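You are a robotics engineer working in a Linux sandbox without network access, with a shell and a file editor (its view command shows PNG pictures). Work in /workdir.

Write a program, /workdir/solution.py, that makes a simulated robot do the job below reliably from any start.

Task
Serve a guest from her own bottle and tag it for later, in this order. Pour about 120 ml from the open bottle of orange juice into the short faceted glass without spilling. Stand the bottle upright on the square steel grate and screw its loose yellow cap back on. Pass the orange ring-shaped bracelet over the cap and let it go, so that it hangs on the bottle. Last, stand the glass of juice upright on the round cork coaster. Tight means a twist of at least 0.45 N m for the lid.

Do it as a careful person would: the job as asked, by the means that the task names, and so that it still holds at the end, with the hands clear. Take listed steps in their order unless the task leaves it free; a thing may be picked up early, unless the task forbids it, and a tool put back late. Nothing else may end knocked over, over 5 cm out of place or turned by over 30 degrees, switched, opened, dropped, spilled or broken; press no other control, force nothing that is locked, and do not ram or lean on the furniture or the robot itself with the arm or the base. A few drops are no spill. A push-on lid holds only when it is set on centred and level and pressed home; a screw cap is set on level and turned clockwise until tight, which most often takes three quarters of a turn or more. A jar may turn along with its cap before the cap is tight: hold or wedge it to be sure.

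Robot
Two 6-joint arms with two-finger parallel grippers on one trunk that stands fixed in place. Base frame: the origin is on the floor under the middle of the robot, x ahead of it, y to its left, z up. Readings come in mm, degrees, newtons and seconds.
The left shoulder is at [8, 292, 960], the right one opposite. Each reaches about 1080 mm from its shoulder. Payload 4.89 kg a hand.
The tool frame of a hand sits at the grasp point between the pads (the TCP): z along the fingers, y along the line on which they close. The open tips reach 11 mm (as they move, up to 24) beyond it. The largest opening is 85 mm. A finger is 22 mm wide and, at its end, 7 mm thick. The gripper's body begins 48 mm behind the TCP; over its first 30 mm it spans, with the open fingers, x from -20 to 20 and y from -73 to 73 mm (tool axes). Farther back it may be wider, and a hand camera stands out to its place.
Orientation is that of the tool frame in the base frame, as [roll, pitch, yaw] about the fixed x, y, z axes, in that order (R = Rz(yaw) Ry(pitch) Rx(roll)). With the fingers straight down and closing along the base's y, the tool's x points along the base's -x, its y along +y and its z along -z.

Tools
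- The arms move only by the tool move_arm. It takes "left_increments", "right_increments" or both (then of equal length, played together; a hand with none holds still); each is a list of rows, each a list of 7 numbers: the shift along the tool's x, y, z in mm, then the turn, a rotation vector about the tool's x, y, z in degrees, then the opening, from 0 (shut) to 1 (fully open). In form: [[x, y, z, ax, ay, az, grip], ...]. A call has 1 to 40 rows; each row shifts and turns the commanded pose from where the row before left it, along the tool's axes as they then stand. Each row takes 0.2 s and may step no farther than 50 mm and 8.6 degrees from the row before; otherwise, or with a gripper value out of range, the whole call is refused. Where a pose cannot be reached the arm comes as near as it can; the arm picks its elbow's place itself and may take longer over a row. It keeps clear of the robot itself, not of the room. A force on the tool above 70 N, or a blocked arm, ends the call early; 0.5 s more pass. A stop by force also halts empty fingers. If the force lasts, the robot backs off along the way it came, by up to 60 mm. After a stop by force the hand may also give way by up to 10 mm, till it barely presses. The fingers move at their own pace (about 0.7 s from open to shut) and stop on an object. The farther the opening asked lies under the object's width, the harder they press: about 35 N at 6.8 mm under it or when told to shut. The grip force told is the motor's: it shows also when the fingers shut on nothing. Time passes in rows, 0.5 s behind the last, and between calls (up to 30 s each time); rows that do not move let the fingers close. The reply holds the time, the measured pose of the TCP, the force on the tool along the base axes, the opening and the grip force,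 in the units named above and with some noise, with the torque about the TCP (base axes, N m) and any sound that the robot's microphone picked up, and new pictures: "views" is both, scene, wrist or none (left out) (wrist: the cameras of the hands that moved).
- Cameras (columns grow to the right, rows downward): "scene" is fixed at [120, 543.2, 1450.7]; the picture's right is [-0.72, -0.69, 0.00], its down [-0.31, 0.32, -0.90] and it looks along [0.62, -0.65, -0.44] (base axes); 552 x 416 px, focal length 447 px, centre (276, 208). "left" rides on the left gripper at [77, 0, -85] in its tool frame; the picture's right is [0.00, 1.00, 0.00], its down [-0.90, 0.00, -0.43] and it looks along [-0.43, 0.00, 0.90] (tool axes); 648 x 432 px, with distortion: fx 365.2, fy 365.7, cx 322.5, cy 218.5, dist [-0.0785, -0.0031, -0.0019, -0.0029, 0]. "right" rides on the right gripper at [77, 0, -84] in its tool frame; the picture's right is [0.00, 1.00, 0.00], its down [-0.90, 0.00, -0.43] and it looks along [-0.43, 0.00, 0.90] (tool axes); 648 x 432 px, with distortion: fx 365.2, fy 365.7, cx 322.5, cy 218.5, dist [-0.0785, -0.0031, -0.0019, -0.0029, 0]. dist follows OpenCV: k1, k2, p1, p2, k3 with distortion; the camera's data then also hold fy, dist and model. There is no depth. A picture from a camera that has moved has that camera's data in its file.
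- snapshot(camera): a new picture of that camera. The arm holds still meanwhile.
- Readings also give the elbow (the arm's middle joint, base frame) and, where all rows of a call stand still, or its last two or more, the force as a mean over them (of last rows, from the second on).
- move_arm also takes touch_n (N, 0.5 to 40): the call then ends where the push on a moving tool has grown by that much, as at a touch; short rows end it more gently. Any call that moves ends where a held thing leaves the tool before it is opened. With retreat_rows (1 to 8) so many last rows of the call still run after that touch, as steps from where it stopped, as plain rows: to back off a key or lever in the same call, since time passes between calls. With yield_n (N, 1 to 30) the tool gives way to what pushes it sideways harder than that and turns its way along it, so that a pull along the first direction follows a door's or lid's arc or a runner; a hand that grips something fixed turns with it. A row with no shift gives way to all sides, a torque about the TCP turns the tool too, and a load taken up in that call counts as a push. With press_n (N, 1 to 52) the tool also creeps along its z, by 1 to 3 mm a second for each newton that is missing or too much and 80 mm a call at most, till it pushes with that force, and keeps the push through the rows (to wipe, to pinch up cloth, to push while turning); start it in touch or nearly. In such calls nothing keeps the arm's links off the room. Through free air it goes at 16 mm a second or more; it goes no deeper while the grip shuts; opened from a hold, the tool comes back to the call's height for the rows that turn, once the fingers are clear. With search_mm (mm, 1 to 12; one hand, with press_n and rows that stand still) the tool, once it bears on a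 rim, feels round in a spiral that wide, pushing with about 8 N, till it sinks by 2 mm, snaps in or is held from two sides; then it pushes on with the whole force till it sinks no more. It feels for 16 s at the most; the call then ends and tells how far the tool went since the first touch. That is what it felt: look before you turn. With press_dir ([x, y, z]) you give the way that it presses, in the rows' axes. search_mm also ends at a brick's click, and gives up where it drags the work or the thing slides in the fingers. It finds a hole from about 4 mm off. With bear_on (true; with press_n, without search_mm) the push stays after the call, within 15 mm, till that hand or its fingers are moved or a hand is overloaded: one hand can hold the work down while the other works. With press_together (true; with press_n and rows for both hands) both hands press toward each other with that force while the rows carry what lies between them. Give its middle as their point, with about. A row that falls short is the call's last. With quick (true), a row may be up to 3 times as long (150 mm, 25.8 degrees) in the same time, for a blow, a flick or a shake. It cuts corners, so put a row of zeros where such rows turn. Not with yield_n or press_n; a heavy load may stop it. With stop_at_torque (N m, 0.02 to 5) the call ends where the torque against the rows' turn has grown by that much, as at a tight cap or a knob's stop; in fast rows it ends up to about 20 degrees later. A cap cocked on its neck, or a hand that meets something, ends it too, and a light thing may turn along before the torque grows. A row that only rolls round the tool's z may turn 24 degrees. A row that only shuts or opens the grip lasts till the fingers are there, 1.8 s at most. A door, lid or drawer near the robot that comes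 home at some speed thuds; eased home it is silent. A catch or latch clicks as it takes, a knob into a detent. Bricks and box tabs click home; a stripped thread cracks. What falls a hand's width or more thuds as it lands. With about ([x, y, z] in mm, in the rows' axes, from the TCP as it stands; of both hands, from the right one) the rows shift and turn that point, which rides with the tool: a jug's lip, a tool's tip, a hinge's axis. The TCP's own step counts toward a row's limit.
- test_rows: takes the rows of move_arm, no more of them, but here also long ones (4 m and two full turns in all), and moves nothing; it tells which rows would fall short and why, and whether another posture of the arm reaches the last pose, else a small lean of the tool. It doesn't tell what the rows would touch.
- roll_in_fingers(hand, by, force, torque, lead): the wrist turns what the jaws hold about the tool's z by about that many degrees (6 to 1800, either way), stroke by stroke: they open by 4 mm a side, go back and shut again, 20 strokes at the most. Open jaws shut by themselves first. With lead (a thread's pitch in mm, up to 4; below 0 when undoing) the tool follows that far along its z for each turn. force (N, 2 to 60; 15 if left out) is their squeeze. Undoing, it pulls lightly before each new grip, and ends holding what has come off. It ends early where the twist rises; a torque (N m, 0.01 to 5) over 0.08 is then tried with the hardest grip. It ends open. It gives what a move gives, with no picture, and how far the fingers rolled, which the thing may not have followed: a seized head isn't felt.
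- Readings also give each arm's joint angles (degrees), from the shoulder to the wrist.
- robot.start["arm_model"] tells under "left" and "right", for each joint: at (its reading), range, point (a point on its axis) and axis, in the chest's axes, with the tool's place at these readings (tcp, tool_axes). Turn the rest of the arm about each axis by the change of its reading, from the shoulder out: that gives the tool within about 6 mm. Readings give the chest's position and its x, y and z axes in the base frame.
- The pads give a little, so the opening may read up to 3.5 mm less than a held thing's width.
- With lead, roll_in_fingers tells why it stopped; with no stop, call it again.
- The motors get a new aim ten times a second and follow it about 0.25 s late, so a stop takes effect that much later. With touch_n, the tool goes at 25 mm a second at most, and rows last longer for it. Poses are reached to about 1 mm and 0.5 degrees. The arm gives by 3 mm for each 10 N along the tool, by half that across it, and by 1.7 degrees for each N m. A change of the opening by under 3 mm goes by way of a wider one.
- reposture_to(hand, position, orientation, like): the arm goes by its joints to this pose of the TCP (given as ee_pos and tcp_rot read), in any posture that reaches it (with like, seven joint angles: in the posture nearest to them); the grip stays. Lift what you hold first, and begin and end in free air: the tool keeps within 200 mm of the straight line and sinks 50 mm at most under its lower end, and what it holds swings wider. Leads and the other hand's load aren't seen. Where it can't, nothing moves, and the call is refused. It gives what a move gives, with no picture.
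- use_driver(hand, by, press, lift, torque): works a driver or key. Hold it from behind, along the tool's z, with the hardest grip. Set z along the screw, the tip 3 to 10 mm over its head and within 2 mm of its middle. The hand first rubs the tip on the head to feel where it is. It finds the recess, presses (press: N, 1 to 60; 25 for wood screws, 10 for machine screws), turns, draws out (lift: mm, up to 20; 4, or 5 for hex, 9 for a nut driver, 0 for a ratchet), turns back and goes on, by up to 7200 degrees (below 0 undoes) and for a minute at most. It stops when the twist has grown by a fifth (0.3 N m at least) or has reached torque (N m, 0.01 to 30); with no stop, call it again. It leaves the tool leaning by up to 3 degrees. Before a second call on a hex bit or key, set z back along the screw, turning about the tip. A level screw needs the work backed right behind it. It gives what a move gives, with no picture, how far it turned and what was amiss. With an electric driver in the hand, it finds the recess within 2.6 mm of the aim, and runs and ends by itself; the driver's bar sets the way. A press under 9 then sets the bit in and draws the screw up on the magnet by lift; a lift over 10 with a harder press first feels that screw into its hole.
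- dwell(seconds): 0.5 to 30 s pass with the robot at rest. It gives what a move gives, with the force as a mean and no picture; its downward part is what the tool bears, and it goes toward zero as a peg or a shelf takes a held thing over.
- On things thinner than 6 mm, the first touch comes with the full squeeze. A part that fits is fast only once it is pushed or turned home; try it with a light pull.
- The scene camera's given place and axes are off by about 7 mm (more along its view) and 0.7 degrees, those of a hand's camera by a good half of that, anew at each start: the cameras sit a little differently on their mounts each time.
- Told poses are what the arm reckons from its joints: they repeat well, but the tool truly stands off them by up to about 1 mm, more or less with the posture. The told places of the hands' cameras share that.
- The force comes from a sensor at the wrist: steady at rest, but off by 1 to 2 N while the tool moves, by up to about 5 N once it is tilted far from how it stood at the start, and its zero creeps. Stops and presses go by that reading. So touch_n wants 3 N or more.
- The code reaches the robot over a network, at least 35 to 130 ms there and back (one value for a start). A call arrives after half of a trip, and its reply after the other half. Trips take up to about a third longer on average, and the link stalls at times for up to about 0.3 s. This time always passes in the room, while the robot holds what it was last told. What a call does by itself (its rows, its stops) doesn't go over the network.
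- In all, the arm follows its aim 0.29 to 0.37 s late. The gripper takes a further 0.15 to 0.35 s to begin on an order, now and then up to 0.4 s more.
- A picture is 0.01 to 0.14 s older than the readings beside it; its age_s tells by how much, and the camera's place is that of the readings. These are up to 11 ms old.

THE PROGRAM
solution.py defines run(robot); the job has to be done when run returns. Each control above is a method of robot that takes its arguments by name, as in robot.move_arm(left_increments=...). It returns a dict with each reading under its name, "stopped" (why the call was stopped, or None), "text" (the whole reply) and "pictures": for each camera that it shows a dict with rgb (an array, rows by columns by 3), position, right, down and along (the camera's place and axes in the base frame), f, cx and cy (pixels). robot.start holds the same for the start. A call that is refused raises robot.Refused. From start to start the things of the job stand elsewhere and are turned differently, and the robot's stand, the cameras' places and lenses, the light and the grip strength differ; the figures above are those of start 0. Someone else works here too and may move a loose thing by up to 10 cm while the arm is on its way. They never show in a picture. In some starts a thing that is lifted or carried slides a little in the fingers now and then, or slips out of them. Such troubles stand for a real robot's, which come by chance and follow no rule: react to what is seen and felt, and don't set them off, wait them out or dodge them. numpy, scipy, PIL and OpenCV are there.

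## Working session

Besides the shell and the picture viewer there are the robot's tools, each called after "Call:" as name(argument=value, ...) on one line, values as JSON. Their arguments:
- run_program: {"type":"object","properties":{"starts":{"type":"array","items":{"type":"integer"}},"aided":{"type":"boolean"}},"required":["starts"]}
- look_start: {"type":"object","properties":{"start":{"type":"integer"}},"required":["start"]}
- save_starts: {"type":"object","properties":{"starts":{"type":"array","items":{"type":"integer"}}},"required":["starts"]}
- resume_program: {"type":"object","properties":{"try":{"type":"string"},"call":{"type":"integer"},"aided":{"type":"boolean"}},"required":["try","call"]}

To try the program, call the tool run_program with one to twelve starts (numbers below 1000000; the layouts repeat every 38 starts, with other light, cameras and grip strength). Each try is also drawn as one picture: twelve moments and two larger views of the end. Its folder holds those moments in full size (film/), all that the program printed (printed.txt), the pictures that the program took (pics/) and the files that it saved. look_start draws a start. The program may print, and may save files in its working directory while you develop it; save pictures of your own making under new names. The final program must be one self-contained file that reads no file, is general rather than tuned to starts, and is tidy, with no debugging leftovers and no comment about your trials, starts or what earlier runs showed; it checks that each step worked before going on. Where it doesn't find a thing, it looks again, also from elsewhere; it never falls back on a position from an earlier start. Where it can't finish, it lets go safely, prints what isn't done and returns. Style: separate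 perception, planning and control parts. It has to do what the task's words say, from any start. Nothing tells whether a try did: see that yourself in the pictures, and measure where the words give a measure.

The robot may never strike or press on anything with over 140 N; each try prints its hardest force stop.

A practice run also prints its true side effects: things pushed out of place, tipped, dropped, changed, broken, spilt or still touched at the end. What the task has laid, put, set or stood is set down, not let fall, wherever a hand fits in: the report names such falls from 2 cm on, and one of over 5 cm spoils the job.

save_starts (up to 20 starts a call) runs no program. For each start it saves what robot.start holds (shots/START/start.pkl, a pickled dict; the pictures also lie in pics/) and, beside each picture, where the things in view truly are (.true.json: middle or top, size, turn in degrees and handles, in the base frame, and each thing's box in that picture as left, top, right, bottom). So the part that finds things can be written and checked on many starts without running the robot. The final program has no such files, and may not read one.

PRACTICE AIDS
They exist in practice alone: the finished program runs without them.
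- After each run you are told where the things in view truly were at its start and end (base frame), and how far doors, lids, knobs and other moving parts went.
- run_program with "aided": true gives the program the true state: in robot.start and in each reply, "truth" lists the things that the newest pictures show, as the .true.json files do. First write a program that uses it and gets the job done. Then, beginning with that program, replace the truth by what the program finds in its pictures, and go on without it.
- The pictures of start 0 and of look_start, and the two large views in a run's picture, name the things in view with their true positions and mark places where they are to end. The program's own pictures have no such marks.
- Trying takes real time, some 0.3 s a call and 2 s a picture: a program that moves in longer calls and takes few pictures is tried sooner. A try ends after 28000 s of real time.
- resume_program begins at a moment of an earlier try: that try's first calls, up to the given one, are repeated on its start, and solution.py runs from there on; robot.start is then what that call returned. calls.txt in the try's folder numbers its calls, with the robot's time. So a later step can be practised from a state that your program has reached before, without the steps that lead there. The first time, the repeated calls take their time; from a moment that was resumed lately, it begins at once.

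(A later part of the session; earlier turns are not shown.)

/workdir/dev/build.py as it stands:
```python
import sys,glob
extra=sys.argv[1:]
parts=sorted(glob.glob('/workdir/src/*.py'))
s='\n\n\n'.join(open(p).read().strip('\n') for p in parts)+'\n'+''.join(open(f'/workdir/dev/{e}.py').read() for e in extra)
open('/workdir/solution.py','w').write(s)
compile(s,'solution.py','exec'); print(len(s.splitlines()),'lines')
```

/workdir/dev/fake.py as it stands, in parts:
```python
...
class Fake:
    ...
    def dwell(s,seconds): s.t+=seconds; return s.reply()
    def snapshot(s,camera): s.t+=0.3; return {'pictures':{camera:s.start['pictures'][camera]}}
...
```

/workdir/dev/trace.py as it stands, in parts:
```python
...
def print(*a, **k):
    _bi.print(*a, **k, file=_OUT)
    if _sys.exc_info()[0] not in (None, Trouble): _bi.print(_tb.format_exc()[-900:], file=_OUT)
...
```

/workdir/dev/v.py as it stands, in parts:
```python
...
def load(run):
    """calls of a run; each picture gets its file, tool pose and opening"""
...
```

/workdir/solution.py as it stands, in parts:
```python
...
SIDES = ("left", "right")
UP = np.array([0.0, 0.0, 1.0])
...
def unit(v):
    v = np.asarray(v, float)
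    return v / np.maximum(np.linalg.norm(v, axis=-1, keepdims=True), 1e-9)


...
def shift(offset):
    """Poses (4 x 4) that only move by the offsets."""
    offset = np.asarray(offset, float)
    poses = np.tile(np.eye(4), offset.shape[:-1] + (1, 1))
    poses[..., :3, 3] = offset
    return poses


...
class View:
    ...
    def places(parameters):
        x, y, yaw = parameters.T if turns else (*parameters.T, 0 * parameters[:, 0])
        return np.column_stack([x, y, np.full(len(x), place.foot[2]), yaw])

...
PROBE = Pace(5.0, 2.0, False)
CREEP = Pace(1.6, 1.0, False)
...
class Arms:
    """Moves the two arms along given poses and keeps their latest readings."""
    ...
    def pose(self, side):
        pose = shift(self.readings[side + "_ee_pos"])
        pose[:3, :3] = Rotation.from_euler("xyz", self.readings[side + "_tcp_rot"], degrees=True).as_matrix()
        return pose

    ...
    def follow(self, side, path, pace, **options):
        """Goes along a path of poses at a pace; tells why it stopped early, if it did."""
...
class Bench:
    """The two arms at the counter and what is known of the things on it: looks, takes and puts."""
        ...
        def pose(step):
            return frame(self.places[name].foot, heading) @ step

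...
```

```bash
cd /workdir && sed -n 1960,2445p solution.py; ls runs/032_start2056 runs/032_start2056/pics; cat dev/spy.py
```

```text
    def turn_cap_over(self, giver):
        """Passes the cap, held upside down, to the other hand, which takes it by its top; gives that hand."""
        arms, taker = self.arms, other(giver)
        grip = plan_taking_over(self.room(), taker)
        handovers = plan_handovers(self.room(), giver, arms.load[giver].tool, grip)
        self.set_posture(taker, False)
        arms.command[taker] = grip.opening
        for give, (ready, *_, take) in itertools.islice(handovers, 8):
            self.park(taker, clear_of=[give])
            if not self.go_to_any(giver, [give]):
                continue
            self.check_hold(giver)
            if self.go_to_any(taker, [ready]):
                if arms.feel(taker, take, 8.0, PROBE):
                    raise Trouble("the fingers met the cap")
                arms.grip(taker, 0.0)
                if not self.grips(taker, "cap"):
                    raise Trouble("the other hand missed the cap")
                arms.load[taker] = Load("cap", grip.tool)
                self.release(giver)
                arms.load[taker] = Load("cap", self.true_hold(taker, "cap", grip.tool))
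                self.park(giver)
                return taker
        raise Trouble("the cap cannot be passed from hand to hand")

    # ---- putting ----

    def back_off(self, side, name, tool):
        """Draws the open fingers away from a thing, the way they came."""
        thing = self.arms.pose(side) @ np.linalg.inv(tool)
        first, *rest = thing @ approach(name, tool)[-2::-1]
        room, stance = self.room(), self.arms.stance(side)
        self.arms.move(side, [first, *itertools.takewhile(lambda pose: room.in_reach(stance, pose), rest)], GENTLE)

    def release(self, side):
        """Opens the hand, leaving its thing where it is, and backs off."""
        arms, (name, tool) = self.arms, self.arms.load[side]
        arms.grip(side, self.held_grip(side).opening)
        arms.load[side] = None
        self.back_off(side, name, tool)

    def landing(self, side, foot, extra=0.0):
        """Poses of the hand for setting its thing down: over the foot point, then on its way out."""
        name, grip = self.arms.load[side].name, self.held_grip(side)
        placing = plan_setting_down(self.room(), side, name, grip, foot, extra)
        if not np.isfinite(placing.cost):
            raise Trouble(f"there is no way to set the {name} down")
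        return frame(foot, placing.heading) @ np.array([shift(LIFT * UP) @ grip.tool, *approach(name, grip.tool)])

    def lower(self, side):
        """Lowers the held thing; tells whether it came to stand on what should be under it."""
        foot = self.held_pose(side)[:3, 3]
        drop = foot[2] - ground_under(self.room(), foot)[2]
        return self.arms.feel(side, shift(-(drop + 10) * UP) @ self.arms.pose(side), 4.0)

    def let_stand(self, side):
        """Lets go of a thing that stands, and looks whether it stayed."""
        name, thing = self.arms.load[side].name, self.held_pose(side)
        self.places[name] = Place(ground_under(self.room(), thing[:3, 3]), bearing(thing[:3, 0]))
        self.release(side)
        if not np.isfinite(self.spot(side, name, slack=6.0)):
            self.find(side, name)

    def put_at(self, side, foot):
        self.travel(side, self.landing(side, foot)[0])
        self.follow_slide(side)
        if not self.lower(side):
            raise Trouble(f"the {self.arms.load[side].name} met nothing to stand on")
        self.let_stand(side)

    def put_on(self, side, base, extra=0.0):
        """Sets the held thing on the grate or coaster, which the other hand keeps an eye on."""
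        watcher, doubted = other(side), False

        def base_has_stayed():
            return doubted or looks_the_same(before, self.view(watcher), base, self.places[base].foot)

        for _ in range(ATTEMPTS):
            ways = self.landing(side, top_of(self.room(), base), extra)
            if not self.confirm(watcher, base, 55.0, clear_of=ways):
                doubted = False
                continue
            before = self.latest[watcher]
            self.travel(side, ways[0])
            self.follow_slide(side)
            if base_has_stayed():
                if self.lower(side) and base_has_stayed():
                    return self.let_stand(side)
                self.arms.move(side, ways[:1], GENTLE)
            doubted = True
        raise Trouble(f"the {base} does not stay in one place")

    def put_aside(self, side):
        """Sets the held thing down on the nearest clear spot that the hand gets to, or else right where it is."""
        name, room, thing = self.arms.load[side].name, self.room(), self.held_pose(side)
        below = np.append(thing[:2, 3], TABLE)
        spots = sorted(free_spots(room, name), key=lambda spot: gap(spot, below))
        if spots and gap(spots[0], below) < 90 and elbow_room(room, name, below) > 20:
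            spots.insert(0, below)
        for most, spot in itertools.product((AWKWARD / 2, np.inf), spots):
            if plan_setting_down(room, side, name, self.held_grip(side), spot).cost < most:
                return self.put_at(side, spot)
        if thing[2, 2] > 0.99 and thing[2, 3] < TABLE + 2 * LIFT and elbow_room(room, name, below) > 0:
            if self.lower(side):
                return self.let_stand(side)
        raise Trouble(f"there is no room to set the {name} down")

    def make_way(self, judge, names):
        """Moves one of the things to a better spot if the step that `judge` prices is too awkward as they stand."""
        if (cost := judge(self.room())) > AWKWARD:
            for name in names:
                relayed, spot = plan_relay(self.room(), name, judge)
                if relayed + 2 < cost:
                    return self.put_at(self.take(name, lambda room: plan_move(room, name, spot)), spot)

    # ---- after a setback ----

    def note_fall(self, name, pose):
        """Enters a thing as lost, somewhere below the pose that it last had."""
        self.places[name] = Place(ground_under(self.room(), pose[:3, 3]), bearing(pose[:3, 0]))
        self.lost.add(name)

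    def doubt_vessels(self):
        """Has the bottle and the glass looked for again, since they may not stand where they are thought to."""
        self.lost |= self.places.keys() & set(VESSELS)

    def free_hands(self):
        """Opens the hands that carry nothing and draws them out of whatever they are close to."""
        arms = self.arms
        for side in SIDES:
            if self.holds(side):
                continue
            if arms.load[side]:
                self.note_fall(arms.load[side].name, self.held_pose(side))
                arms.load[side] = None
            arms.grip(side, FULL_OPENING)
            here, room = arms.pose(side), self.room(side)
            if not np.isfinite(room.cost(arms.stance(side), here[None, None])[0]):
                ways = np.array([here @ shift((0, 0, -back)) for back in (60, 100, 30)] + [shift(70 * UP) @ here])
                ways = ways[room.in_reach(arms.stance(side), ways)]
                if len(ways):
                    arms.move(side, [ways[room.cost(arms.stance(side), ways[:, None]).argmin()]], GENTLE)

    def recover(self):
        """Gets the hands clear, finds what has gone astray, sets down what is held and gets all things in reach.

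        Gives the names of the things that have come to lie on the bottle.
        """
        self.arms.wait(2.0)
        self.free_hands()
        on_bottle = set()
        for name in sorted(self.lost):
            side = self.nearest_hand(name)
            if name in SEAT and self.is_on_bottle(side, name):
                on_bottle.add(name)
                self.lost.remove(name)
                del self.places[name]
            else:
                self.find(side, name)
        for side in SIDES:
            if self.arms.load[side]:
                self.put_aside(side)
        for name in sorted(self.places.keys() & GRIPS.keys()):
            self.draw_near(name)
        return on_bottle


# ======================================================================================
# The job
# ======================================================================================

PORTION = 120.0
TIGHT = 0.62                        # the twist that the cap is turned to, in N m
JUST_TIGHT = 0.5                    # enough if the fingers slip on the cap before that
THREAD_DEPTH = 2.8                  # how far the cap sinks as it is screwed on
OFF_CENTRE = {"grate": 20.0, "coaster": 15.0}  # how far from its middle a thing may be left on each
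PECKS = 14                          # how often the cap is tried on the neck before it is taken anew
SETBACKS = 10


class Job:
    """The steps of the job, in their order, and what has been achieved."""

    def __init__(self, robot):
        self.bench = Bench(robot)
        self.arms = self.bench.arms
        self.achieved = set()

    def open_steps(self):
        steps = (("find the things", self.survey, "surveyed" in self.achieved),
                 ("pour the juice", self.pour, "poured" in self.achieved),
                 ("stand the bottle on the grate", self.stand_bottle, self.stands_on("bottle", "grate")),
                 ("set the cap on", self.set_cap_on, "cap" in self.achieved),
                 ("screw the cap tight", self.tighten_cap, "tight" in self.achieved),
                 ("hang the bracelet on the bottle", self.hang_bracelet, "ring" in self.achieved),
                 ("stand the glass on the coaster", self.serve_glass, self.stands_on("glass", "coaster")))
        return [(words, step) for words, step, done in steps if not done]

    def stands_on(self, name, base):
        places = self.bench.places
        known = {name, base} <= places.keys() - self.bench.lost
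        return known and gap(places[name].foot, places[base].foot) < OFF_CENTRE[base]

    def survey(self):
        self.bench.survey()
        self.achieved.add("surveyed")

    # ---- pouring ----

    def pour(self):
        """Takes the bottle and pours the portion while the other hand watches the glass.

        If the watching hand does not make out the empty glass from its low post, a steeper look decides.
        """
        bench, arms = self.bench, self.arms
        bench.make_way(lambda room: plan_pour(room).cost, ("glass", "bottle"))
        side = bench.take("bottle", lambda room: plan_pour(room).grasp)
        watcher, doubted = other(side), False
        bench.set_posture(watcher, True)
        for _ in range(ATTEMPTS):
            glass, plan = bench.places["glass"], plan_tipping(bench.room(), side, bench.held_grip(side))
            if not np.isfinite(plan.cost):
                raise Trouble("the bottle cannot be tipped over the glass")
            upright = pouring_frames(glass.foot, plan.heading, plan.sense, [0]) @ arms.load[side].tool
            if not bench.confirm(watcher, "glass", 40.0, clear_of=upright):
                doubted = False
                continue
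            bench.travel(side, upright[0])
            bench.check_hold(side)
            bench.travel(watcher, plan.watch)
            if doubted or bench.spot(watcher, "glass") < 15:
                return self.tip(side, plan)
            bench.places["glass"], doubted = glass, True
        raise Trouble("the glass does not stay in one place")

    def tip(self, side, plan):
        """Tips the bottle by what the other hand's camera sees in the glass, and rights it again."""
        bench, arms = self.bench, self.arms
        glass, tilt = bench.places["glass"].foot, 0.0

        def tip_to(goal, pace):
            nonlocal tilt
            tilts = np.linspace(tilt, goal, 2 + int(abs(goal - tilt) / 4))[1:]
            arms.move(side, pouring_frames(glass, plan.heading, plan.sense, tilts) @ arms.load[side].tool, pace)
            tilt = goal

        def measure():
            bench.juice = juice_in_glass(bench.view(other(side)), glass)
            return arms.readings["time"], tilt, bench.juice

        def fill():
            history = [measure()]
            while (step := pouring_step(history, PORTION)) is not None:
                if tilt + step > STEEPEST_TILT or len(history) > 80:
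                    raise Trouble("the juice does not arrive in the glass")
                if len(history) % 4 == 1:
                    bench.check_hold(side)
                tip_to(tilt + step, BRISK)
                history.append(measure())

        try:
            tip_to(60.0, STEADY)
            for round_ in range(ATTEMPTS):
                fill()
                last = tilt
                tip_to(last - 12, BRISK)
                arms.wait(3.0)
                if measure()[2] > PORTION - 10 - 2 * round_:
                    self.achieved.add("poured")
                    print(f"The glass holds about {bench.juice:.0f} ml.")
                    return
                tip_to(last - 0.5, STEADY)
            raise Trouble("the glass does not fill")
        finally:
            tip_to(0.0, STEADY)

    def stand_bottle(self):
        """Sets the bottle on the grate, turned so that a hand can hold it while the cap is tightened."""
        bench = self.bench
        side = bench.take("bottle", lambda room: plan_move(room, "bottle", top_of(room, "grate")))
        bench.put_on(side, "grate", tightening_costs(bench.room()))

    # ---- capping and tagging ----

    def fetch(self, name):
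        """Brings the cap or the bracelet over the bottle's neck; gives the hand and its heading."""
        bench = self.bench
        bench.make_way(lambda room: plan_fetching(room, name).cost, (name,))
        side = bench.take(name, lambda room: plan_fetching(room, name))
        if name == "cap" and is_upside_down(bench.latest[side], bench.held_pose(side)):
            side = bench.turn_cap_over(side)
        lowering = plan_lowering(bench.room(), side, name, bench.held_grip(side))
        if not np.isfinite(lowering.cost):
            raise Trouble(f"the {name} cannot be brought over the bottle")
        seat, tool = frame(seat_of(bench.room(), name), lowering.heading), self.arms.load[side].tool
        bench.travel(side, seat @ shift(peeking_offset(name, tool)) @ tool)
        return side, lowering.heading

    def leave_on_bottle(self, side, name):
        """Lets go of the cap or the bracelet and looks whether it stays on the bottle."""
        bench, foot = self.bench, self.bench.places["bottle"].foot
        bench.release(side)
        if not lies_on_bottle(name, bench.view(side), foot):
            bench.note_fall(name, frame(foot, 0.0))
            raise Trouble(f"the {name} is not to be seen on the bottle")
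        self.achieved.add(name)

    def centre_on_neck(self, view):
        """Takes the open bottle's place from its collar in a view from above."""
        bottle = self.bench.places["bottle"]
        foot = find_collar(view, bottle.foot)
        if foot is None:
            self.bench.lost.add("bottle")
            raise Trouble("the neck is not where it was")
        self.bench.places["bottle"] = bottle._replace(foot=foot)

    def centre_on_cap(self, view, height):
        """Takes the capped bottle's place from its cap, at that height over the seat."""
        bottle = self.bench.places["bottle"]
        cap, score = refine(LOOKS["cap"], [view], Place(seat_of(self.bench.room(), "cap") + height * UP, 0.0))
        if score < LOOKS["cap"].least or gap(cap.foot, bottle.foot) > 12:
            self.bench.lost.add("bottle")
            raise Trouble("the cap is not to be seen on the bottle")
        self.bench.places["bottle"] = bottle._replace(foot=np.append(cap.foot[:2], bottle.foot[2]))

    def set_cap_on(self):
        """Lowers the cap over the neck, trying a little to one side whenever it catches on the rim."""
        bench, arms = self.bench, self.arms
        side, heading = self.fetch("cap")

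        def seat():
            return frame(seat_of(bench.room(), "cap"), heading)

        def over_seat(spot, height):
            return seat() @ shift((*spot, height)) @ arms.load[side].tool

        self.centre_on_neck(bench.check_hold(side))
        arms.move(side, [over_seat(peeking_offset("cap", arms.load[side].tool)[:2], 15.0)], GENTLE)
        self.centre_on_neck(bench.check_hold(side))
        misses = []
        while len(misses) < PECKS:
            spot = next_peck(misses)
            arms.move(side, [over_seat(spot, 13.0)], PROBE)
            if not arms.feel(side, over_seat(spot, -7.0), 3.0):
                raise Trouble("the cap did not meet the neck")
            *spot, height = (np.linalg.inv(seat()) @ bench.held_pose(side))[:3, 3]
            if height < 3.5:
                return self.leave_on_bottle(side, "cap")
            misses.append(spot)
        arms.move(side, [over_seat((0, 0), 40.0)], GENTLE)
        raise Trouble("the cap does not go on")

    def tighten_cap(self):
        """One hand holds the bottle while the other turns the cap."""
        bench, arms = self.bench, self.arms
        bench.make_way(lambda room: plan_tightening(room).cost, ("glass", "ring"))
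        holder = plan_tightening(bench.room()).side
        if holder is None:
            raise Trouble("there is no room to hold the bottle and turn its cap")
        side = other(holder)
        bench.set_posture(side, False)
        _, hold = bench.seize("bottle", lambda room: plan_holding(room, holder)
                              if self.stands_on("bottle", "grate") else NO_GRASP)
        bottle = arms.pose(holder) @ np.linalg.inv(hold)
        bench.places["bottle"] = Place(ground_under(bench.room(), bottle[:3, 3]), bearing(bottle[:3, 0]))
        screw = plan_turning(bench.room(side), side)
        if not np.isfinite(screw.cost):
            raise Trouble("there is no room to turn the cap")

        def over_seat(height):
            return frame(seat_of(bench.room(), "cap") + height * UP, screw.first) @ screw.grip.tool

        arms.command[side] = screw.grip.opening
        bench.travel(side, over_seat(35.0))
        self.centre_on_cap(bench.view(side, seat_of(bench.room(), "cap")), 0.0)
        if arms.feel(side, over_seat(0.0), 8.0, PROBE):
            raise Trouble("the fingers met the cap")
        twist = self.turn_cap(screw)
        self.achieved.add("tight")
        print(f"The cap is tightened with {twist:.2f} N m.")
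        arms.grip(side, screw.grip.opening)
        bench.back_off(side, "cap", screw.grip.tool)
        arms.grip(holder, FULL_OPENING)
        bench.back_off(holder, "bottle", hold)
        self.centre_on_cap(bench.view(side, seat_of(bench.room(), "cap")), -THREAD_DEPTH)

    def turn_cap(self, screw):
        """Turns the cap clockwise, stroke by stroke, until it is tight; gives the twist that it took.

        It goes briskly while the cap runs free, then in small steps.
        """
        arms, side, tool = self.arms, screw.side, screw.grip.tool
        seat, twists = seat_of(self.bench.room(), "cap"), []

        def cap():
            return arms.pose(side) @ np.linalg.inv(tool)

        for _ in range(math.ceil(800 / (screw.first - screw.last))):
            idle = arms.twist(side, seat)
            arms.grip(side, 0.0)
            for _ in range(60):
                if not self.bench.grips(side, "cap") or cap()[2, 3] < seat[2] - THREAD_DEPTH - 5:
                    raise Trouble("the cap is not between the fingers")
                if not 5 < (left := (bearing(cap()[:3, 0]) - screw.last) % 360) < 340:
                    break
                if not twists or len(twists) > 4 and max(twists[-3:]) < 0.12:
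                    twists = [0.0] if arms.screw(side, cap()[:3, 3], min(left, 190.0), until=0.2) else []
                    continue
                arms.screw(side, cap()[:3, 3], 4.0)
                twists.append(arms.twist(side, seat) - idle)
                if twists[-1] > TIGHT or len(twists) > 5 and min(twists[-5:]) > JUST_TIGHT:
                    return twists[-1]
            arms.grip(side, WIDTH["cap"] + 12)
            foot = np.append(seat[:2], cap()[2, 3])
            arms.move(side, frame(foot, np.linspace(screw.last, screw.first, 12)) @ tool, BRISK, 1.0)
        raise Trouble("the cap does not get tight")

    def hang_bracelet(self):
        """Lowers the bracelet over the cap until it meets the bottle's shoulder, and lets it go."""
        bench, arms = self.bench, self.arms
        side, heading = self.fetch("ring")

        def over_seat(height):
            return frame(seat_of(bench.room(), "ring") + height * UP, heading) @ arms.load[side].tool

        self.centre_on_cap(bench.check_hold(side), -THREAD_DEPTH)
        arms.move(side, [over_seat(HEIGHT["bottle"] - SEAT["ring"] + 10)], GENTLE, 1.0)
        if not arms.feel(side, over_seat(15.0), 4.0, PROBE):
            arms.feel(side, over_seat(0.0), 3.0)
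        if bench.held_pose(side)[2, 3] > seat_of(bench.room(), "ring")[2] + 30:
            arms.move(side, [over_seat(80.0)], GENTLE)
            bench.lost.add("bottle")
            raise Trouble("the bracelet caught on the cap")
        self.leave_on_bottle(side, "ring")

    def serve_glass(self):
        """Sets the glass on the coaster, and looks where the coaster's rim shows under it."""
        def plan(room):
            return plan_move(room, "glass", top_of(room, "coaster"))

        bench = self.bench
        bench.make_way(lambda room: plan(room).cost, ("glass",))
        side = bench.take("glass", plan)
        bench.put_on(side, "coaster")
        if coaster := locate(COASTER_UNDER_GLASS, bench.latest[side], bench.places["coaster"], 60.0):
            bench.places["coaster"] = coaster
        else:
            bench.find(side, "coaster")

    # ---- all in all ----

    def work(self):
        """Takes the first open step again and again, recovering from setbacks."""
        setbacks, shaken = [], False
        for _ in range(40):
            if not self.open_steps() or len(setbacks) > SETBACKS:
                return
            try:
                if shaken:
                    self.achieved |= self.bench.recover()
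                shaken = False
                self.open_steps()[0][1]()
            except Exception as trouble:
                print(f"Setback: {trouble}.")
                if isinstance(trouble, Bump) or str(trouble) in setbacks:
                    self.bench.doubt_vessels()
                setbacks, shaken = setbacks + [str(trouble)], True

    def leave(self):
        """Sets down what is still held and takes the hands away."""
        for side in SIDES:
            for action in (self.bench.free_hands, lambda: self.arms.load[side] and self.bench.put_aside(side),
                           lambda: self.bench.park(side)):
                try:
                    action()
                except Exception as trouble:
                    print(f"While letting go: {trouble}.")


def run(robot):
    job = Job(robot)
    job.work()
    job.leave()
    for words, _ in job.open_steps():
        print(f"Not done: {words}.")
runs/032_start2056:
calls.txt
film
film.png
pics
printed.txt
solution.py

runs/032_start2056/pics:
000_left.json
000_left.png
000_right.json
000_right.png
000_scene.json
000_scene.png
003_left.json
003_left.png
005_left.json
005_left.png
008_left.json
008_left.png
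013_left.json
013_left.png
017_right.json
017_right.png
019_right.json
019_right.png
021_right.json
021_right.png
027_right.json
027_right.png
031_left.json
031_left.png
034_left.json
034_left.png
049_right.json
049_right.png
052_left.json
052_left.png
054_left.json
054_left.png
057_right.json
057_right.png
063_right.json
063_right.png
066_left.json
066_left.png
068_left.json
068_left.png
071_right.json
071_right.png
077_right.json
077_right.png
080_left.json
080_left.png
082_left.json
082_left.png
085_right.json
085_right.png
091_right.json
091_right.png
093_left.json
093_left.png
095_left.json
095_left.png
098_right.json
098_right.png
104_right.json
104_right.png
106_left.json
106_left.png
109_left.json
109_left.png
111_right.json
111_right.png
117_right.json
117_right.png
119_left.json
119_left.png
122_left.json
122_left.png
124_right.json
124_right.png
130_right.json
130_right.png
132_left.json
132_left.png
134_left.json
134_left.png
136_right.json
136_right.png
142_right.json
142_right.png
145_left.json
145_left.png
147_left.json
147_left.png
149_right.json
149_right.png


# ---- development only: records every call ----
import pickle as _pickle, sys as _sys, time as _time, traceback as _tb
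np.set_printoptions(precision=1, suppress=True, linewidth=200)
LOG = []
TRUTH = {}
_KEY = {'bottle': 'bottle', 'glass': 'glass', 'grate': 'grate', 'bracelet': 'ring', 'coaster': 'coaster', 'lid': 'cap'}
def note(**kw):
    LOG.append(dict(call='note', **kw))
class Spy:
    def __init__(s, robot):
        s._r = robot; s.start = robot.start; s.Refused = robot.Refused
        s._take('start', {}, robot.start)
    def _take(s, name, kw, r):
        tags = []; f = _sys._getframe(2)
        while f and len(tags) < 9:
            if f.f_code.co_name == 'run': break
            n = f.f_locals.get('name'); tags.append(f.f_code.co_name + (':' + n if isinstance(n, str) else '')); f = f.f_back
        truth = r.get('truth') or []
        truth = {_KEY.get(t['name'].split()[-1], t['name']): t for t in (truth['things'] if isinstance(truth, dict) else truth)}
        if r.get('pictures'): TRUTH.update(truth)
        rr = {k: v for k, v in r.items() if k not in ('pictures', 'truth')}
        pics = {c: {k: v for k, v in p.items() if k != 'rgb'} for c, p in (r.get('pictures') or {}).items()}
        LOG.append(dict(call=name, kw=kw, r=rr, pics=pics, truth=truth, tags=tags[::-1], wall=_time.time(), cpu=_time.process_time()))
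    def __getattr__(s, name):
        def call(**kw):
            r = getattr(s._r, name)(**kw); s._take(name, kw, r); return r
        return call
_real_run = run
def run(robot):
    try:
        _real_run(Spy(robot))
    except Exception:
        print(_tb.format_exc())
    finally:
        _pickle.dump(LOG, open('log.pkl', 'wb'))
        calls = [e for e in LOG if e['call'] != 'note']
        print('calls', len(calls), 'pics', sum(len(e['pics']) for e in calls), 'wall %.0f cpu %.0f' % (calls[-1]['wall'] - calls[0]['wall'], calls[-1]['cpu'] - calls[0]['cpu']), 'sim', [e['r']['time'] for e in calls if 'time' in e['r']][-1])
```

```bash
cd /workdir && sed -n 730,760p solution.py; ls shots | head -50; python - <<'E'
import pickle
s=pickle.load(open('shots/4/start.pkl','rb'))
print(s.keys()); print(s['chest position'])
def plain(x):
    import numpy as np
    if isinstance(x,np.ndarray): return x.tolist()
    if isinstance(x,dict): return {k:plain(v) for k,v in x.items()}
    if isinstance(x,(list,tuple)): return [plain(v) for v in x]
    return x
open('dev/rs2056.py','w').write('''

_EXTRA = %r
_run0 = run
def run(robot):
    pictures = {side: robot.snapshot(camera=side)["pictures"][side] for side in SIDES}
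    robot.start = {**_EXTRA, **robot.dwell(seconds=0.5), "pictures": pictures}
    print({k: v for k, v in robot.start.items() if k not in ("pictures", "arm_model", "text")})
    old = Bench.draw_near
    def draw_near(self, name):
        before = self.places[name].foot.copy(); t = self.arms.readings["time"]
        old(self, name)
        print("draw_near", name, before, "->", self.places[name].foot, t, self.arms.readings["time"])
    Bench.draw_near = draw_near
    _run0(robot)
''' % plain({k:s[k] for k in ('arm_model','chest position')}))
E
python dev/build.py rs2056; sed -n 20,34p runs/032_start2056/calls.txt
```

```text
class ArmModel:
    """Closed-form kinematics of one arm, read off the robot's own description of it.

    The wrist has two postures.  Plain, it reaches farthest with the fingers pointing down;
    flipped, it stays above a level tool, which is how things are taken from the side.
    """

    def __init__(self, start, side):
        model, used = start["arm_model"][side], [0, 1, 3, 4, 5, 6]
        chest = np.array(start["chest position"], float)
        points = np.array(model["point"])[used] + chest
        axes = unit(np.array(model["axis"])[used])
        tcp, tool = np.array(model["tcp"]) + chest, np.array(model["tool_axes"]).T
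        normal = axes[1]
        self.limits = np.array(model["range"])[used]
        self.middle = self.limits.mean(1)
        self.limits[0, 0] = OUTWARD_SWING[side]
        self.base = points[0]
        self.hand_length = (tcp - points[4]) @ tool[:, 2]
        wrist = tcp - self.hand_length * tool[:, 2]
        self.offsets = (np.vstack([points[1:4], wrist]) - self.base) @ normal
        self.wrist_link = (wrist - points[4]) @ axes[4]
        upper, fore = (v - (v @ normal) * normal for v in np.diff(points[1:4], axis=0))
        self.upper, self.fore = np.linalg.norm(upper), np.linalg.norm(fore)
        self.handed = np.sign(np.cross(normal, UP) @ (wrist - self.base))
        self.plain = np.sign(np.cross(normal, tool[:, 2]) @ axes[4])
        self.senses = np.sign([axes[0] @ UP, 1, axes[2] @ normal, axes[3] @ normal, 1, axes[5] @ tool[:, 2]])
        self.zero = np.array(model["at"])[used] - self._angles(normal, upper, fore, axes[4], tool)

    def _angles(self, normal, upper, fore, wrist_axis, tool):
        def angle(a, b, axis):
0
1
10
1000
1001
1002
1003
1004
1005
1006
1007
1008
1009
1010
1011
1012
1013
1014
1015
1016
1017
1018
1019
1020
1021
1022
1023
1024
1025
1026
1027
1028
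1029
1030
1031
1032
1033
1034
1035
1036
1037
1043
1049
1050
1052
1056
1066
1069
1081
1087
dict_keys(['stopped', 'text', 'time', 'left_ee_pos', 'left_tcp_rot', 'left_ft_force', 'left_torque', 'left_grip_width', 'left_grasp_force', 'left_joint angles', 'left_elbow', 'right_ee_pos', 'right_tcp_rot', 'right_ft_force', 'right_torque', 'right_grip_width', 'right_grasp_force', 'right_joint angles', 'right_elbow', 'chest position', 'chest axes', 'pictures', 'arm_model'])
[0.2, 0.1, 960.0]
2460 lines
20 31.5 s reposture_to
21 33.1 s move_arm
22 33.2 s snapshot
23 35.3 s move_arm
24 46.5 s move_arm
25 46.6 s snapshot
26 49.4 s move_arm
27 50.6 s move_arm
28 50.8 s snapshot
29 54.5 s move_arm
30 57.1 s dwell
31 58.0 s move_arm
32 59.0 s move_arm
33 63.0 s dwell
34 63.9 s move_arm
```

Call:
resume_program(try="032_start2056", call=30)

```text
start 2056: the program ran to its end; ended at 494 s after 259 calls; force stops 0; side effects: none; picture: runs/034_start2056/film.png
truly, at the start (base frame, mm): orange juice bottle middle [1000.0, -346.0, 1016.0], turned -162.0 degrees; faceted glass middle [1044.0, 177.0, 945.0], turned -145.0 degrees; drip tray grate middle [777.0, -63.0, 907.0], turned 93.0 degrees; guest bracelet middle [644.0, -258.0, 907.0], turned -107.0 degrees; coaster middle [635.0, 186.0, 903.0], turned 111.0 degrees
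truly, at the end (base frame, mm): orange juice bottle middle [781.0, -65.0, 1030.0], turned -142.0 degrees; faceted glass middle [637.0, 183.0, 951.0], turned -167.0 degrees; drip tray grate middle [777.0, -63.0, 907.0], turned 93.0 degrees; guest bracelet middle [776.0, -66.0, 1102.0], turned -104.0 degrees; coaster middle [635.0, 186.0, 903.0], turned 111.0 degrees
{'chest position': [-0.1, 0.1, 960.1], 'stopped': None, 'time': 58.5, 'left_ee_pos': [915.5, 209.6, 975.8], 'left_tcp_rot': [179.2, -73.9, -14.2], 'left_ft_force': [-1.8, -2.7, -2.9], 'left_mean force': [-1.72, -2.74, -3.08], 'left_torque': [0.03, -0.37, 0.46], 'left_grip_width': 85.1, 'left_grasp_force': 0.1, 'left_joint angles': [1.5, 43.6, 0.0, 65.7, 2.7, -77.0, -3.6], 'left_elbow': [353.0, 406.1, 1267.8], 'right_ee_pos': [562.0, -420.1, 1279.7], 'right_tcp_rot': [179.9, -69.8, -24.6], 'right_ft_force': [1.6, 0.7, 5.7], 'right_mean force': [1.61, 1.0, 5.81], 'right_torque': [0.28, 0.84, -0.19], 'right_grip_width': 85.1, 'right_grasp_force': 0.0, 'right_joint angles': [-7.8, -9.2, 0.0, 87.9, -32.5, -105.9, 6.0], 'right_elbow': [-7.1, -404.0, 1379.9], 'chest axes': [[1.0, 0.0, 0.0], [0.0, 1.0, 0.0], [0.0, 0.0, 1.0]]}
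Setback: there is no way to take the bottle.
draw_near bottle [ 999.85 -345.82  900.  ] -> [ 999.85 -345.82  900.  ] 124.5 124.5
draw_near cap [ 797.9  -186.39  900.  ] -> [ 797.9  -186.39  900.  ] 124.5 124.5
Setback: the left arm was stopped in row 4 (left hand): the arm was blocked; the commanded pose is now the measured one.
draw_near bottle [1000.15 -346.1   900.  ] -> [1000.15 -346.1   900.  ] 169.8 169.8
draw_near cap [ 797.9  -186.39  900.  ] -> [ 797.9  -186.39  900.  ] 169.8 169.8
draw_near glass [1115.13  138.1   900.  ] -> [1115.13  138.1   900.  ] 169.8 169.8
draw_near ring [ 644.98 -259.16  900.  ] -> [ 644.98 -259.16  900.  ] 169.8 169.8
The glass holds about 110 ml.
The cap is tightened with 0.66 N m.
```

View /workdir/runs/034_start2056/film.png

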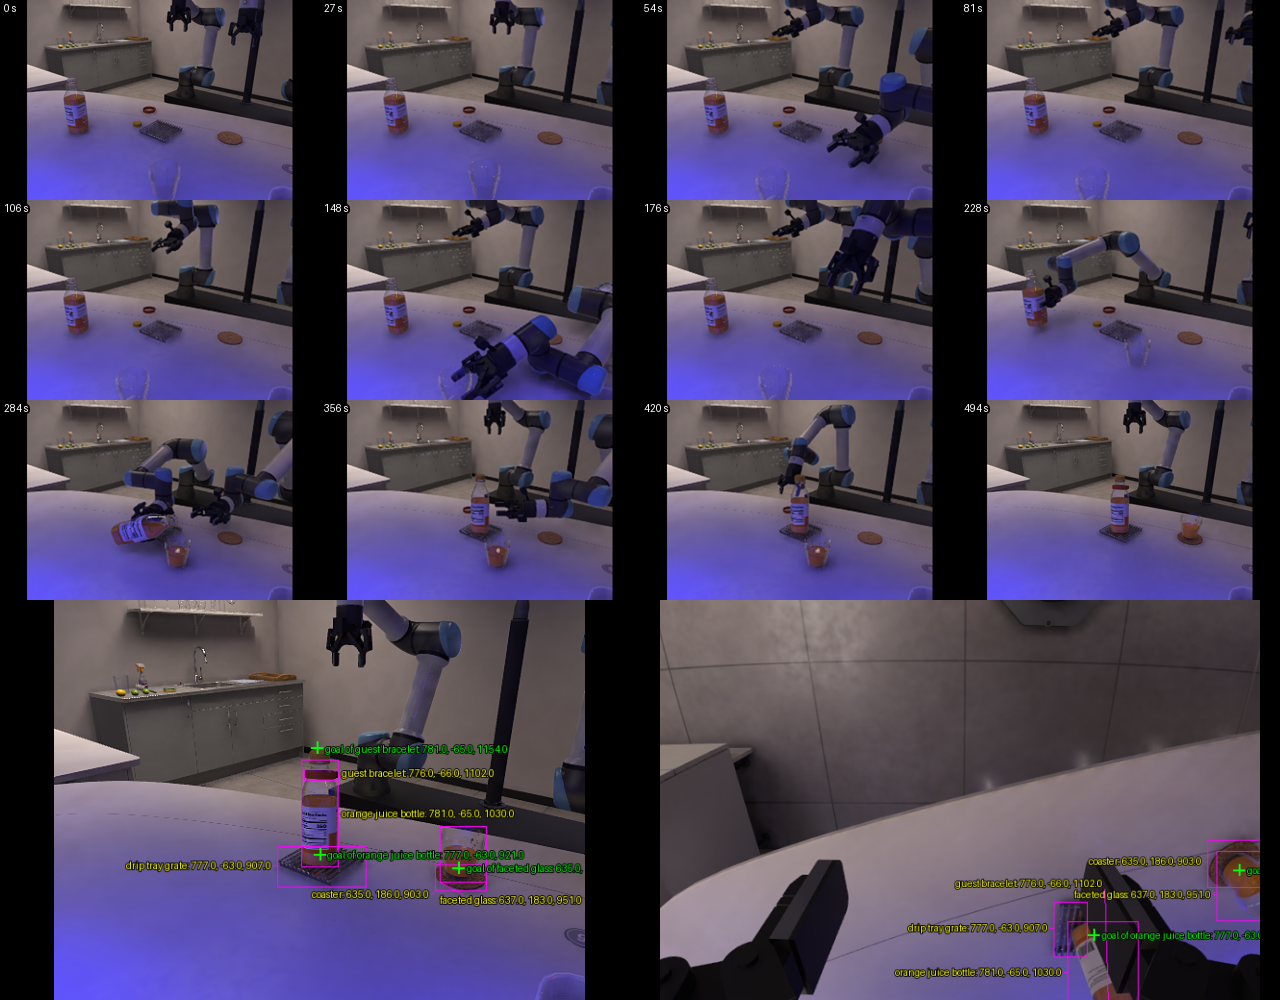

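```bash
cd /workdir; cp dev/final_v6.py solution.py; sed -n 28,100p runs/034_start2056/calls.txt; ls runs/034_start2056/pics | grep png | tr '\n' ' '
```

```text
28 50.8 s snapshot
29 54.5 s move_arm
30 57.1 s dwell
31 57.2 s snapshot
32 57.3 s snapshot
33 58.5 s dwell
34 60.7 s move_arm
35 63.3 s move_arm
36 67.9 s reposture_to
37 69.3 s move_arm
38 69.5 s snapshot
39 71.3 s move_arm
40 71.4 s snapshot
41 73.2 s move_arm
42 73.3 s snapshot
43 76.2 s move_arm
44 80.9 s reposture_to
45 82.7 s move_arm
46 82.8 s snapshot
47 85.2 s move_arm
48 86.8 s move_arm
49 91.5 s reposture_to
50 92.8 s move_arm
51 92.9 s snapshot
52 94.8 s move_arm
53 94.9 s snapshot
54 96.6 s move_arm
55 96.7 s snapshot
56 99.7 s move_arm
57 104.3 s reposture_to
58 106.1 s move_arm
59 106.2 s snapshot
60 108.3 s move_arm
61 122.7 s dwell
62 123.6 s move_arm
63 124.5 s move_arm
64 126.2 s move_arm
65 130.8 s reposture_to
66 135.8 s move_arm
67 136.9 s move_arm
68 137.0 s snapshot
69 139.9 s move_arm
70 140.0 s snapshot
71 144.1 s move_arm
72 146.2 s move_arm
73 147.5 s move_arm
74 150.1 s dwell
75 151.5 s move_arm
76 154.8 s move_arm
77 155.7 s move_arm
78 158.7 s move_arm
79 158.8 s snapshot
80 160.4 s move_arm
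81 160.6 s snapshot
82 166.9 s move_arm
83 167.0 s snapshot
84 169.8 s move_arm
85 169.9 s snapshot
86 175.2 s move_arm
87 176.3 s move_arm
88 181.6 s move_arm
89 181.7 s snapshot
90 184.4 s move_arm
91 184.5 s snapshot
92 188.7 s move_arm
93 190.8 s move_arm
94 193.5 s move_arm
95 193.7 s snapshot
96 197.2 s move_arm
97 197.3 s snapshot
98 202.1 s move_arm
99 203.4 s move_arm
100 207.4 s move_arm
039_left.png 040_right.png 048_left.png 050_left.png 053_left.png 058_left.png 065_right.png 067_right.png 069_right.png 075_right.png 086_left.png 089_left.png 100_right.png 102_right.png 105_left.png 107_right.png 112_left.png 114_left.png 119_left.png 121_left.png 126_left.png 130_right.png 132_right.png 135_right.png 138_right.png 142_left.png 145_right.png 147_left.png 149_left.png 150_right.png 152_left.png 154_left.png 156_left.png 158_left.png 159_right.png 161_left.png 164_left.png 166_left.png 168_left.png 169_right.png 171_left.png 173_left.png 175_left.png 177_left.png 178_right.png 180_left.png 182_left.png 184_left.png 186_left.png 187_right.png 189_left.png 192_left.png 194_left.png 196_left.png 197_right.png 199_left.png 201_left.png 203_left.png 205_left.png 206_right.png 208_left.png 210_left.png 214_left.png 217_left.png 219_right.png 220_left.png 223_left.png 226_right.png 232_right.png 234_right.png 237_right.png 239_right.png 242_right.png 244_right.png 249_right.png 252_left.png 255_left.png 258_left.png 260_right.png 283_right.png 287_right.png 289_right.png 292_right.png 294_right.png 296_right.png 303_right.png 306_left.png 308_left.png 312_left.png 315_right.png 317_left.png 318_right.png 320_right.png 323_left.png 
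```

```bash
cd /workdir && grep -n "Pace(" solution.py; python - <<'E'
s=open('dev/rs2056.py').read()
head=s[:s.index('_run0 = run')]
open('dev/rs2056b.py','w').write(head+'''
def run(robot):
    np.set_printoptions(precision=1, suppress=True, linewidth=200)
    print(robot.start["text"])
    robot.start = {**_EXTRA, **robot.start}
    arms = Arms(robot); arms.command["left"] = 0.0
    def show(tag, stopped):
        r = arms.readings
        print(tag, stopped, r["time"], r["left_ee_pos"], r["left_tcp_rot"], r["left_ft_force"], r["left_torque"], r["left_grip_width"], r["left_joint angles"])
    home = arms.pose("left"); d = unit(home[:3, 2] * (1, 1, 0))
    def go(tag, offset, pace):
        try: show(tag, arms.follow("left", [shift(offset) @ home], pace))
        except Trouble as t: show(tag, t)
    go("on 60 probe", -60 * d, PROBE)
    go("out", 7 * d, CREEP)
    go("back creep", -20 * d, CREEP)
    go("out", 7 * d, CREEP)
    go("back probe", -60 * d, PROBE)
    go("out", 7 * d, CREEP)
    go("back and up", -10 * d + 4 * UP, CREEP)
    go("back raised", -90 * d + 4 * UP, PROBE)
''')
E
python dev/build.py rs2056b
```

```text
1451:BRISK = Pace(44.0, 8.0, False)
1452:STEADY = Pace(24.0, 5.0, True)
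1453:GENTLE = Pace(12.0, 3.0, True)
1454:PROBE = Pace(5.0, 2.0, False)
1455:CREEP = Pace(1.6, 1.0, False)
2469 lines
```

Call:
resume_program(try="034_start2056", call=73)

```text
start 2056: the program ran to its end; ended at 179 s after 9 calls; force stops 0; side effects: used glass is still touched; picture: runs/035_start2056/film.png
truly, at the start (base frame, mm): orange juice bottle middle [1000.0, -346.0, 1016.0], turned -162.0 degrees; faceted glass middle [1044.0, 177.0, 945.0], turned -145.0 degrees; drip tray grate middle [777.0, -63.0, 907.0], turned 93.0 degrees; guest bracelet middle [644.0, -258.0, 907.0], turned -107.0 degrees; coaster middle [635.0, 186.0, 903.0], turned 111.0 degrees
truly, at the end (base frame, mm): orange juice bottle middle [1000.0, -346.0, 1016.0], turned -162.0 degrees; faceted glass middle [1021.0, 184.0, 951.0], turned -145.0 degrees; drip tray grate middle [777.0, -63.0, 907.0], turned 93.0 degrees; guest bracelet middle [644.0, -258.0, 907.0], turned -107.0 degrees; lid middle [800.0, -186.0, 907.0], turned -90.0 degrees
time: 148.0
left_ee_pos: [1087.1, 151.4, 950.1]
left_tcp_rot: [-179.9, -65.2, -25.2]
left_ft_force: [-1.3, -2.0, -4.5]
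left_torque: [0.04, -0.23, 0.36]
left_grip_width: 75.1
left_grasp_force: 33.4
left_joint angles: [2.8, 76.0, 0.0, 28.9, 168.4, 69.9, 170.2]
left_elbow: [472.0, 392.9, 1062.9]
right_ee_pos: [560.2, -420.1, 1280.3]
right_tcp_rot: [-179.7, -69.9, -25.1]
right_ft_force: [1.8, -0.1, 5.8]
right_torque: [0.34, 0.86, -0.09]
right_grip_width: 85.1
right_grasp_force: 0.0
right_joint angles: [-7.7, -9.4, 0.0, 88.0, -32.4, -106.0, 6.1]
right_elbow: [-8.0, -404.1, 1379.0]
left joints allow a turn about the tool's z of: [340.0, 0.0]
the left forearm leant on something, up to 44 N
chest position: [-0.2, -0.0, 960.1]
chest axes: [[1.0, 0.0, 0.0002], [0.0, 1.0, 0.0001], [-0.0002, -0.0001, 1.0]]
stops so far: 1
stopped in row 6 (left hand): the arm was blocked; the commanded pose is now the measured one
on 60 probe None 151.1 [1033.6, 176.0, 951.3] [-179.8, -65.4, -25.4] [-1.6, -1.8, -3.3] [0.09, -0.12, 0.34] 75.1 [1.2, 64.6, 0.0, 52.6, 180.6, 68.4, 169.4]
out None 161.0 [1092.9, 148.8, 950.6] [-179.8, -65.3, -25.3] [-2.1, -1.4, -4.2] [0.0, -0.24, 0.3] 75.1 [3.0, 78.0, 0.0, 24.9, 166.5, 70.0, 170.3]
back creep None 165.1 [1068.7, 159.0, 949.3] [-179.8, -65.1, -25.3] [-1.0, -0.9, -4.2] [0.0, -0.12, 0.24] 74.7 [2.4, 71.4, 0.0, 38.5, 173.2, 69.5, 169.9]
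out None 169.3 [1093.4, 149.9, 950.3] [-179.8, -65.3, -25.3] [-2.4, -1.9, -4.3] [0.03, -0.29, 0.4] 74.7 [2.9, 78.1, 0.0, 24.6, 166.3, 70.0, 170.3]
back probe stopped in row 3 (left hand): the arm was blocked; the commanded pose is now the measured one 170.4 [1088.1, 151.6, 950.6] [-179.8, -65.3, -25.3] [-1.9, -1.3, -4.5] [0.02, -0.25, 0.3] 74.7 [2.8, 76.3, 0.0, 28.4, 168.3, 69.9, 170.2]
out None 172.0 [1093.9, 148.9, 949.8] [-179.9, -65.2, -25.2] [-1.5, -2.1, -4.0] [0.05, -0.19, 0.37] 74.7 [3.0, 78.2, 0.0, 24.4, 166.0, 70.1, 170.3]
back and up None 175.1 [1077.4, 154.9, 952.7] [-180.0, -65.1, -25.2] [-1.9, -2.2, -3.9] [0.08, -0.21, 0.4] 74.7 [2.6, 73.1, 0.0, 34.3, 170.8, 69.7, 170.1]
back raised None 179.0 [1005.4, 190.0, 954.1] [-180.0, -65.1, -25.2] [-1.3, -2.0, -4.2] [0.06, -0.19, 0.34] 74.7 [0.2, 59.9, 0.0, 61.7, 184.5, 67.5, 168.9]
```

```bash
cd /workdir && cp dev/final_v6.py solution.py
```

```text
(no output)
```

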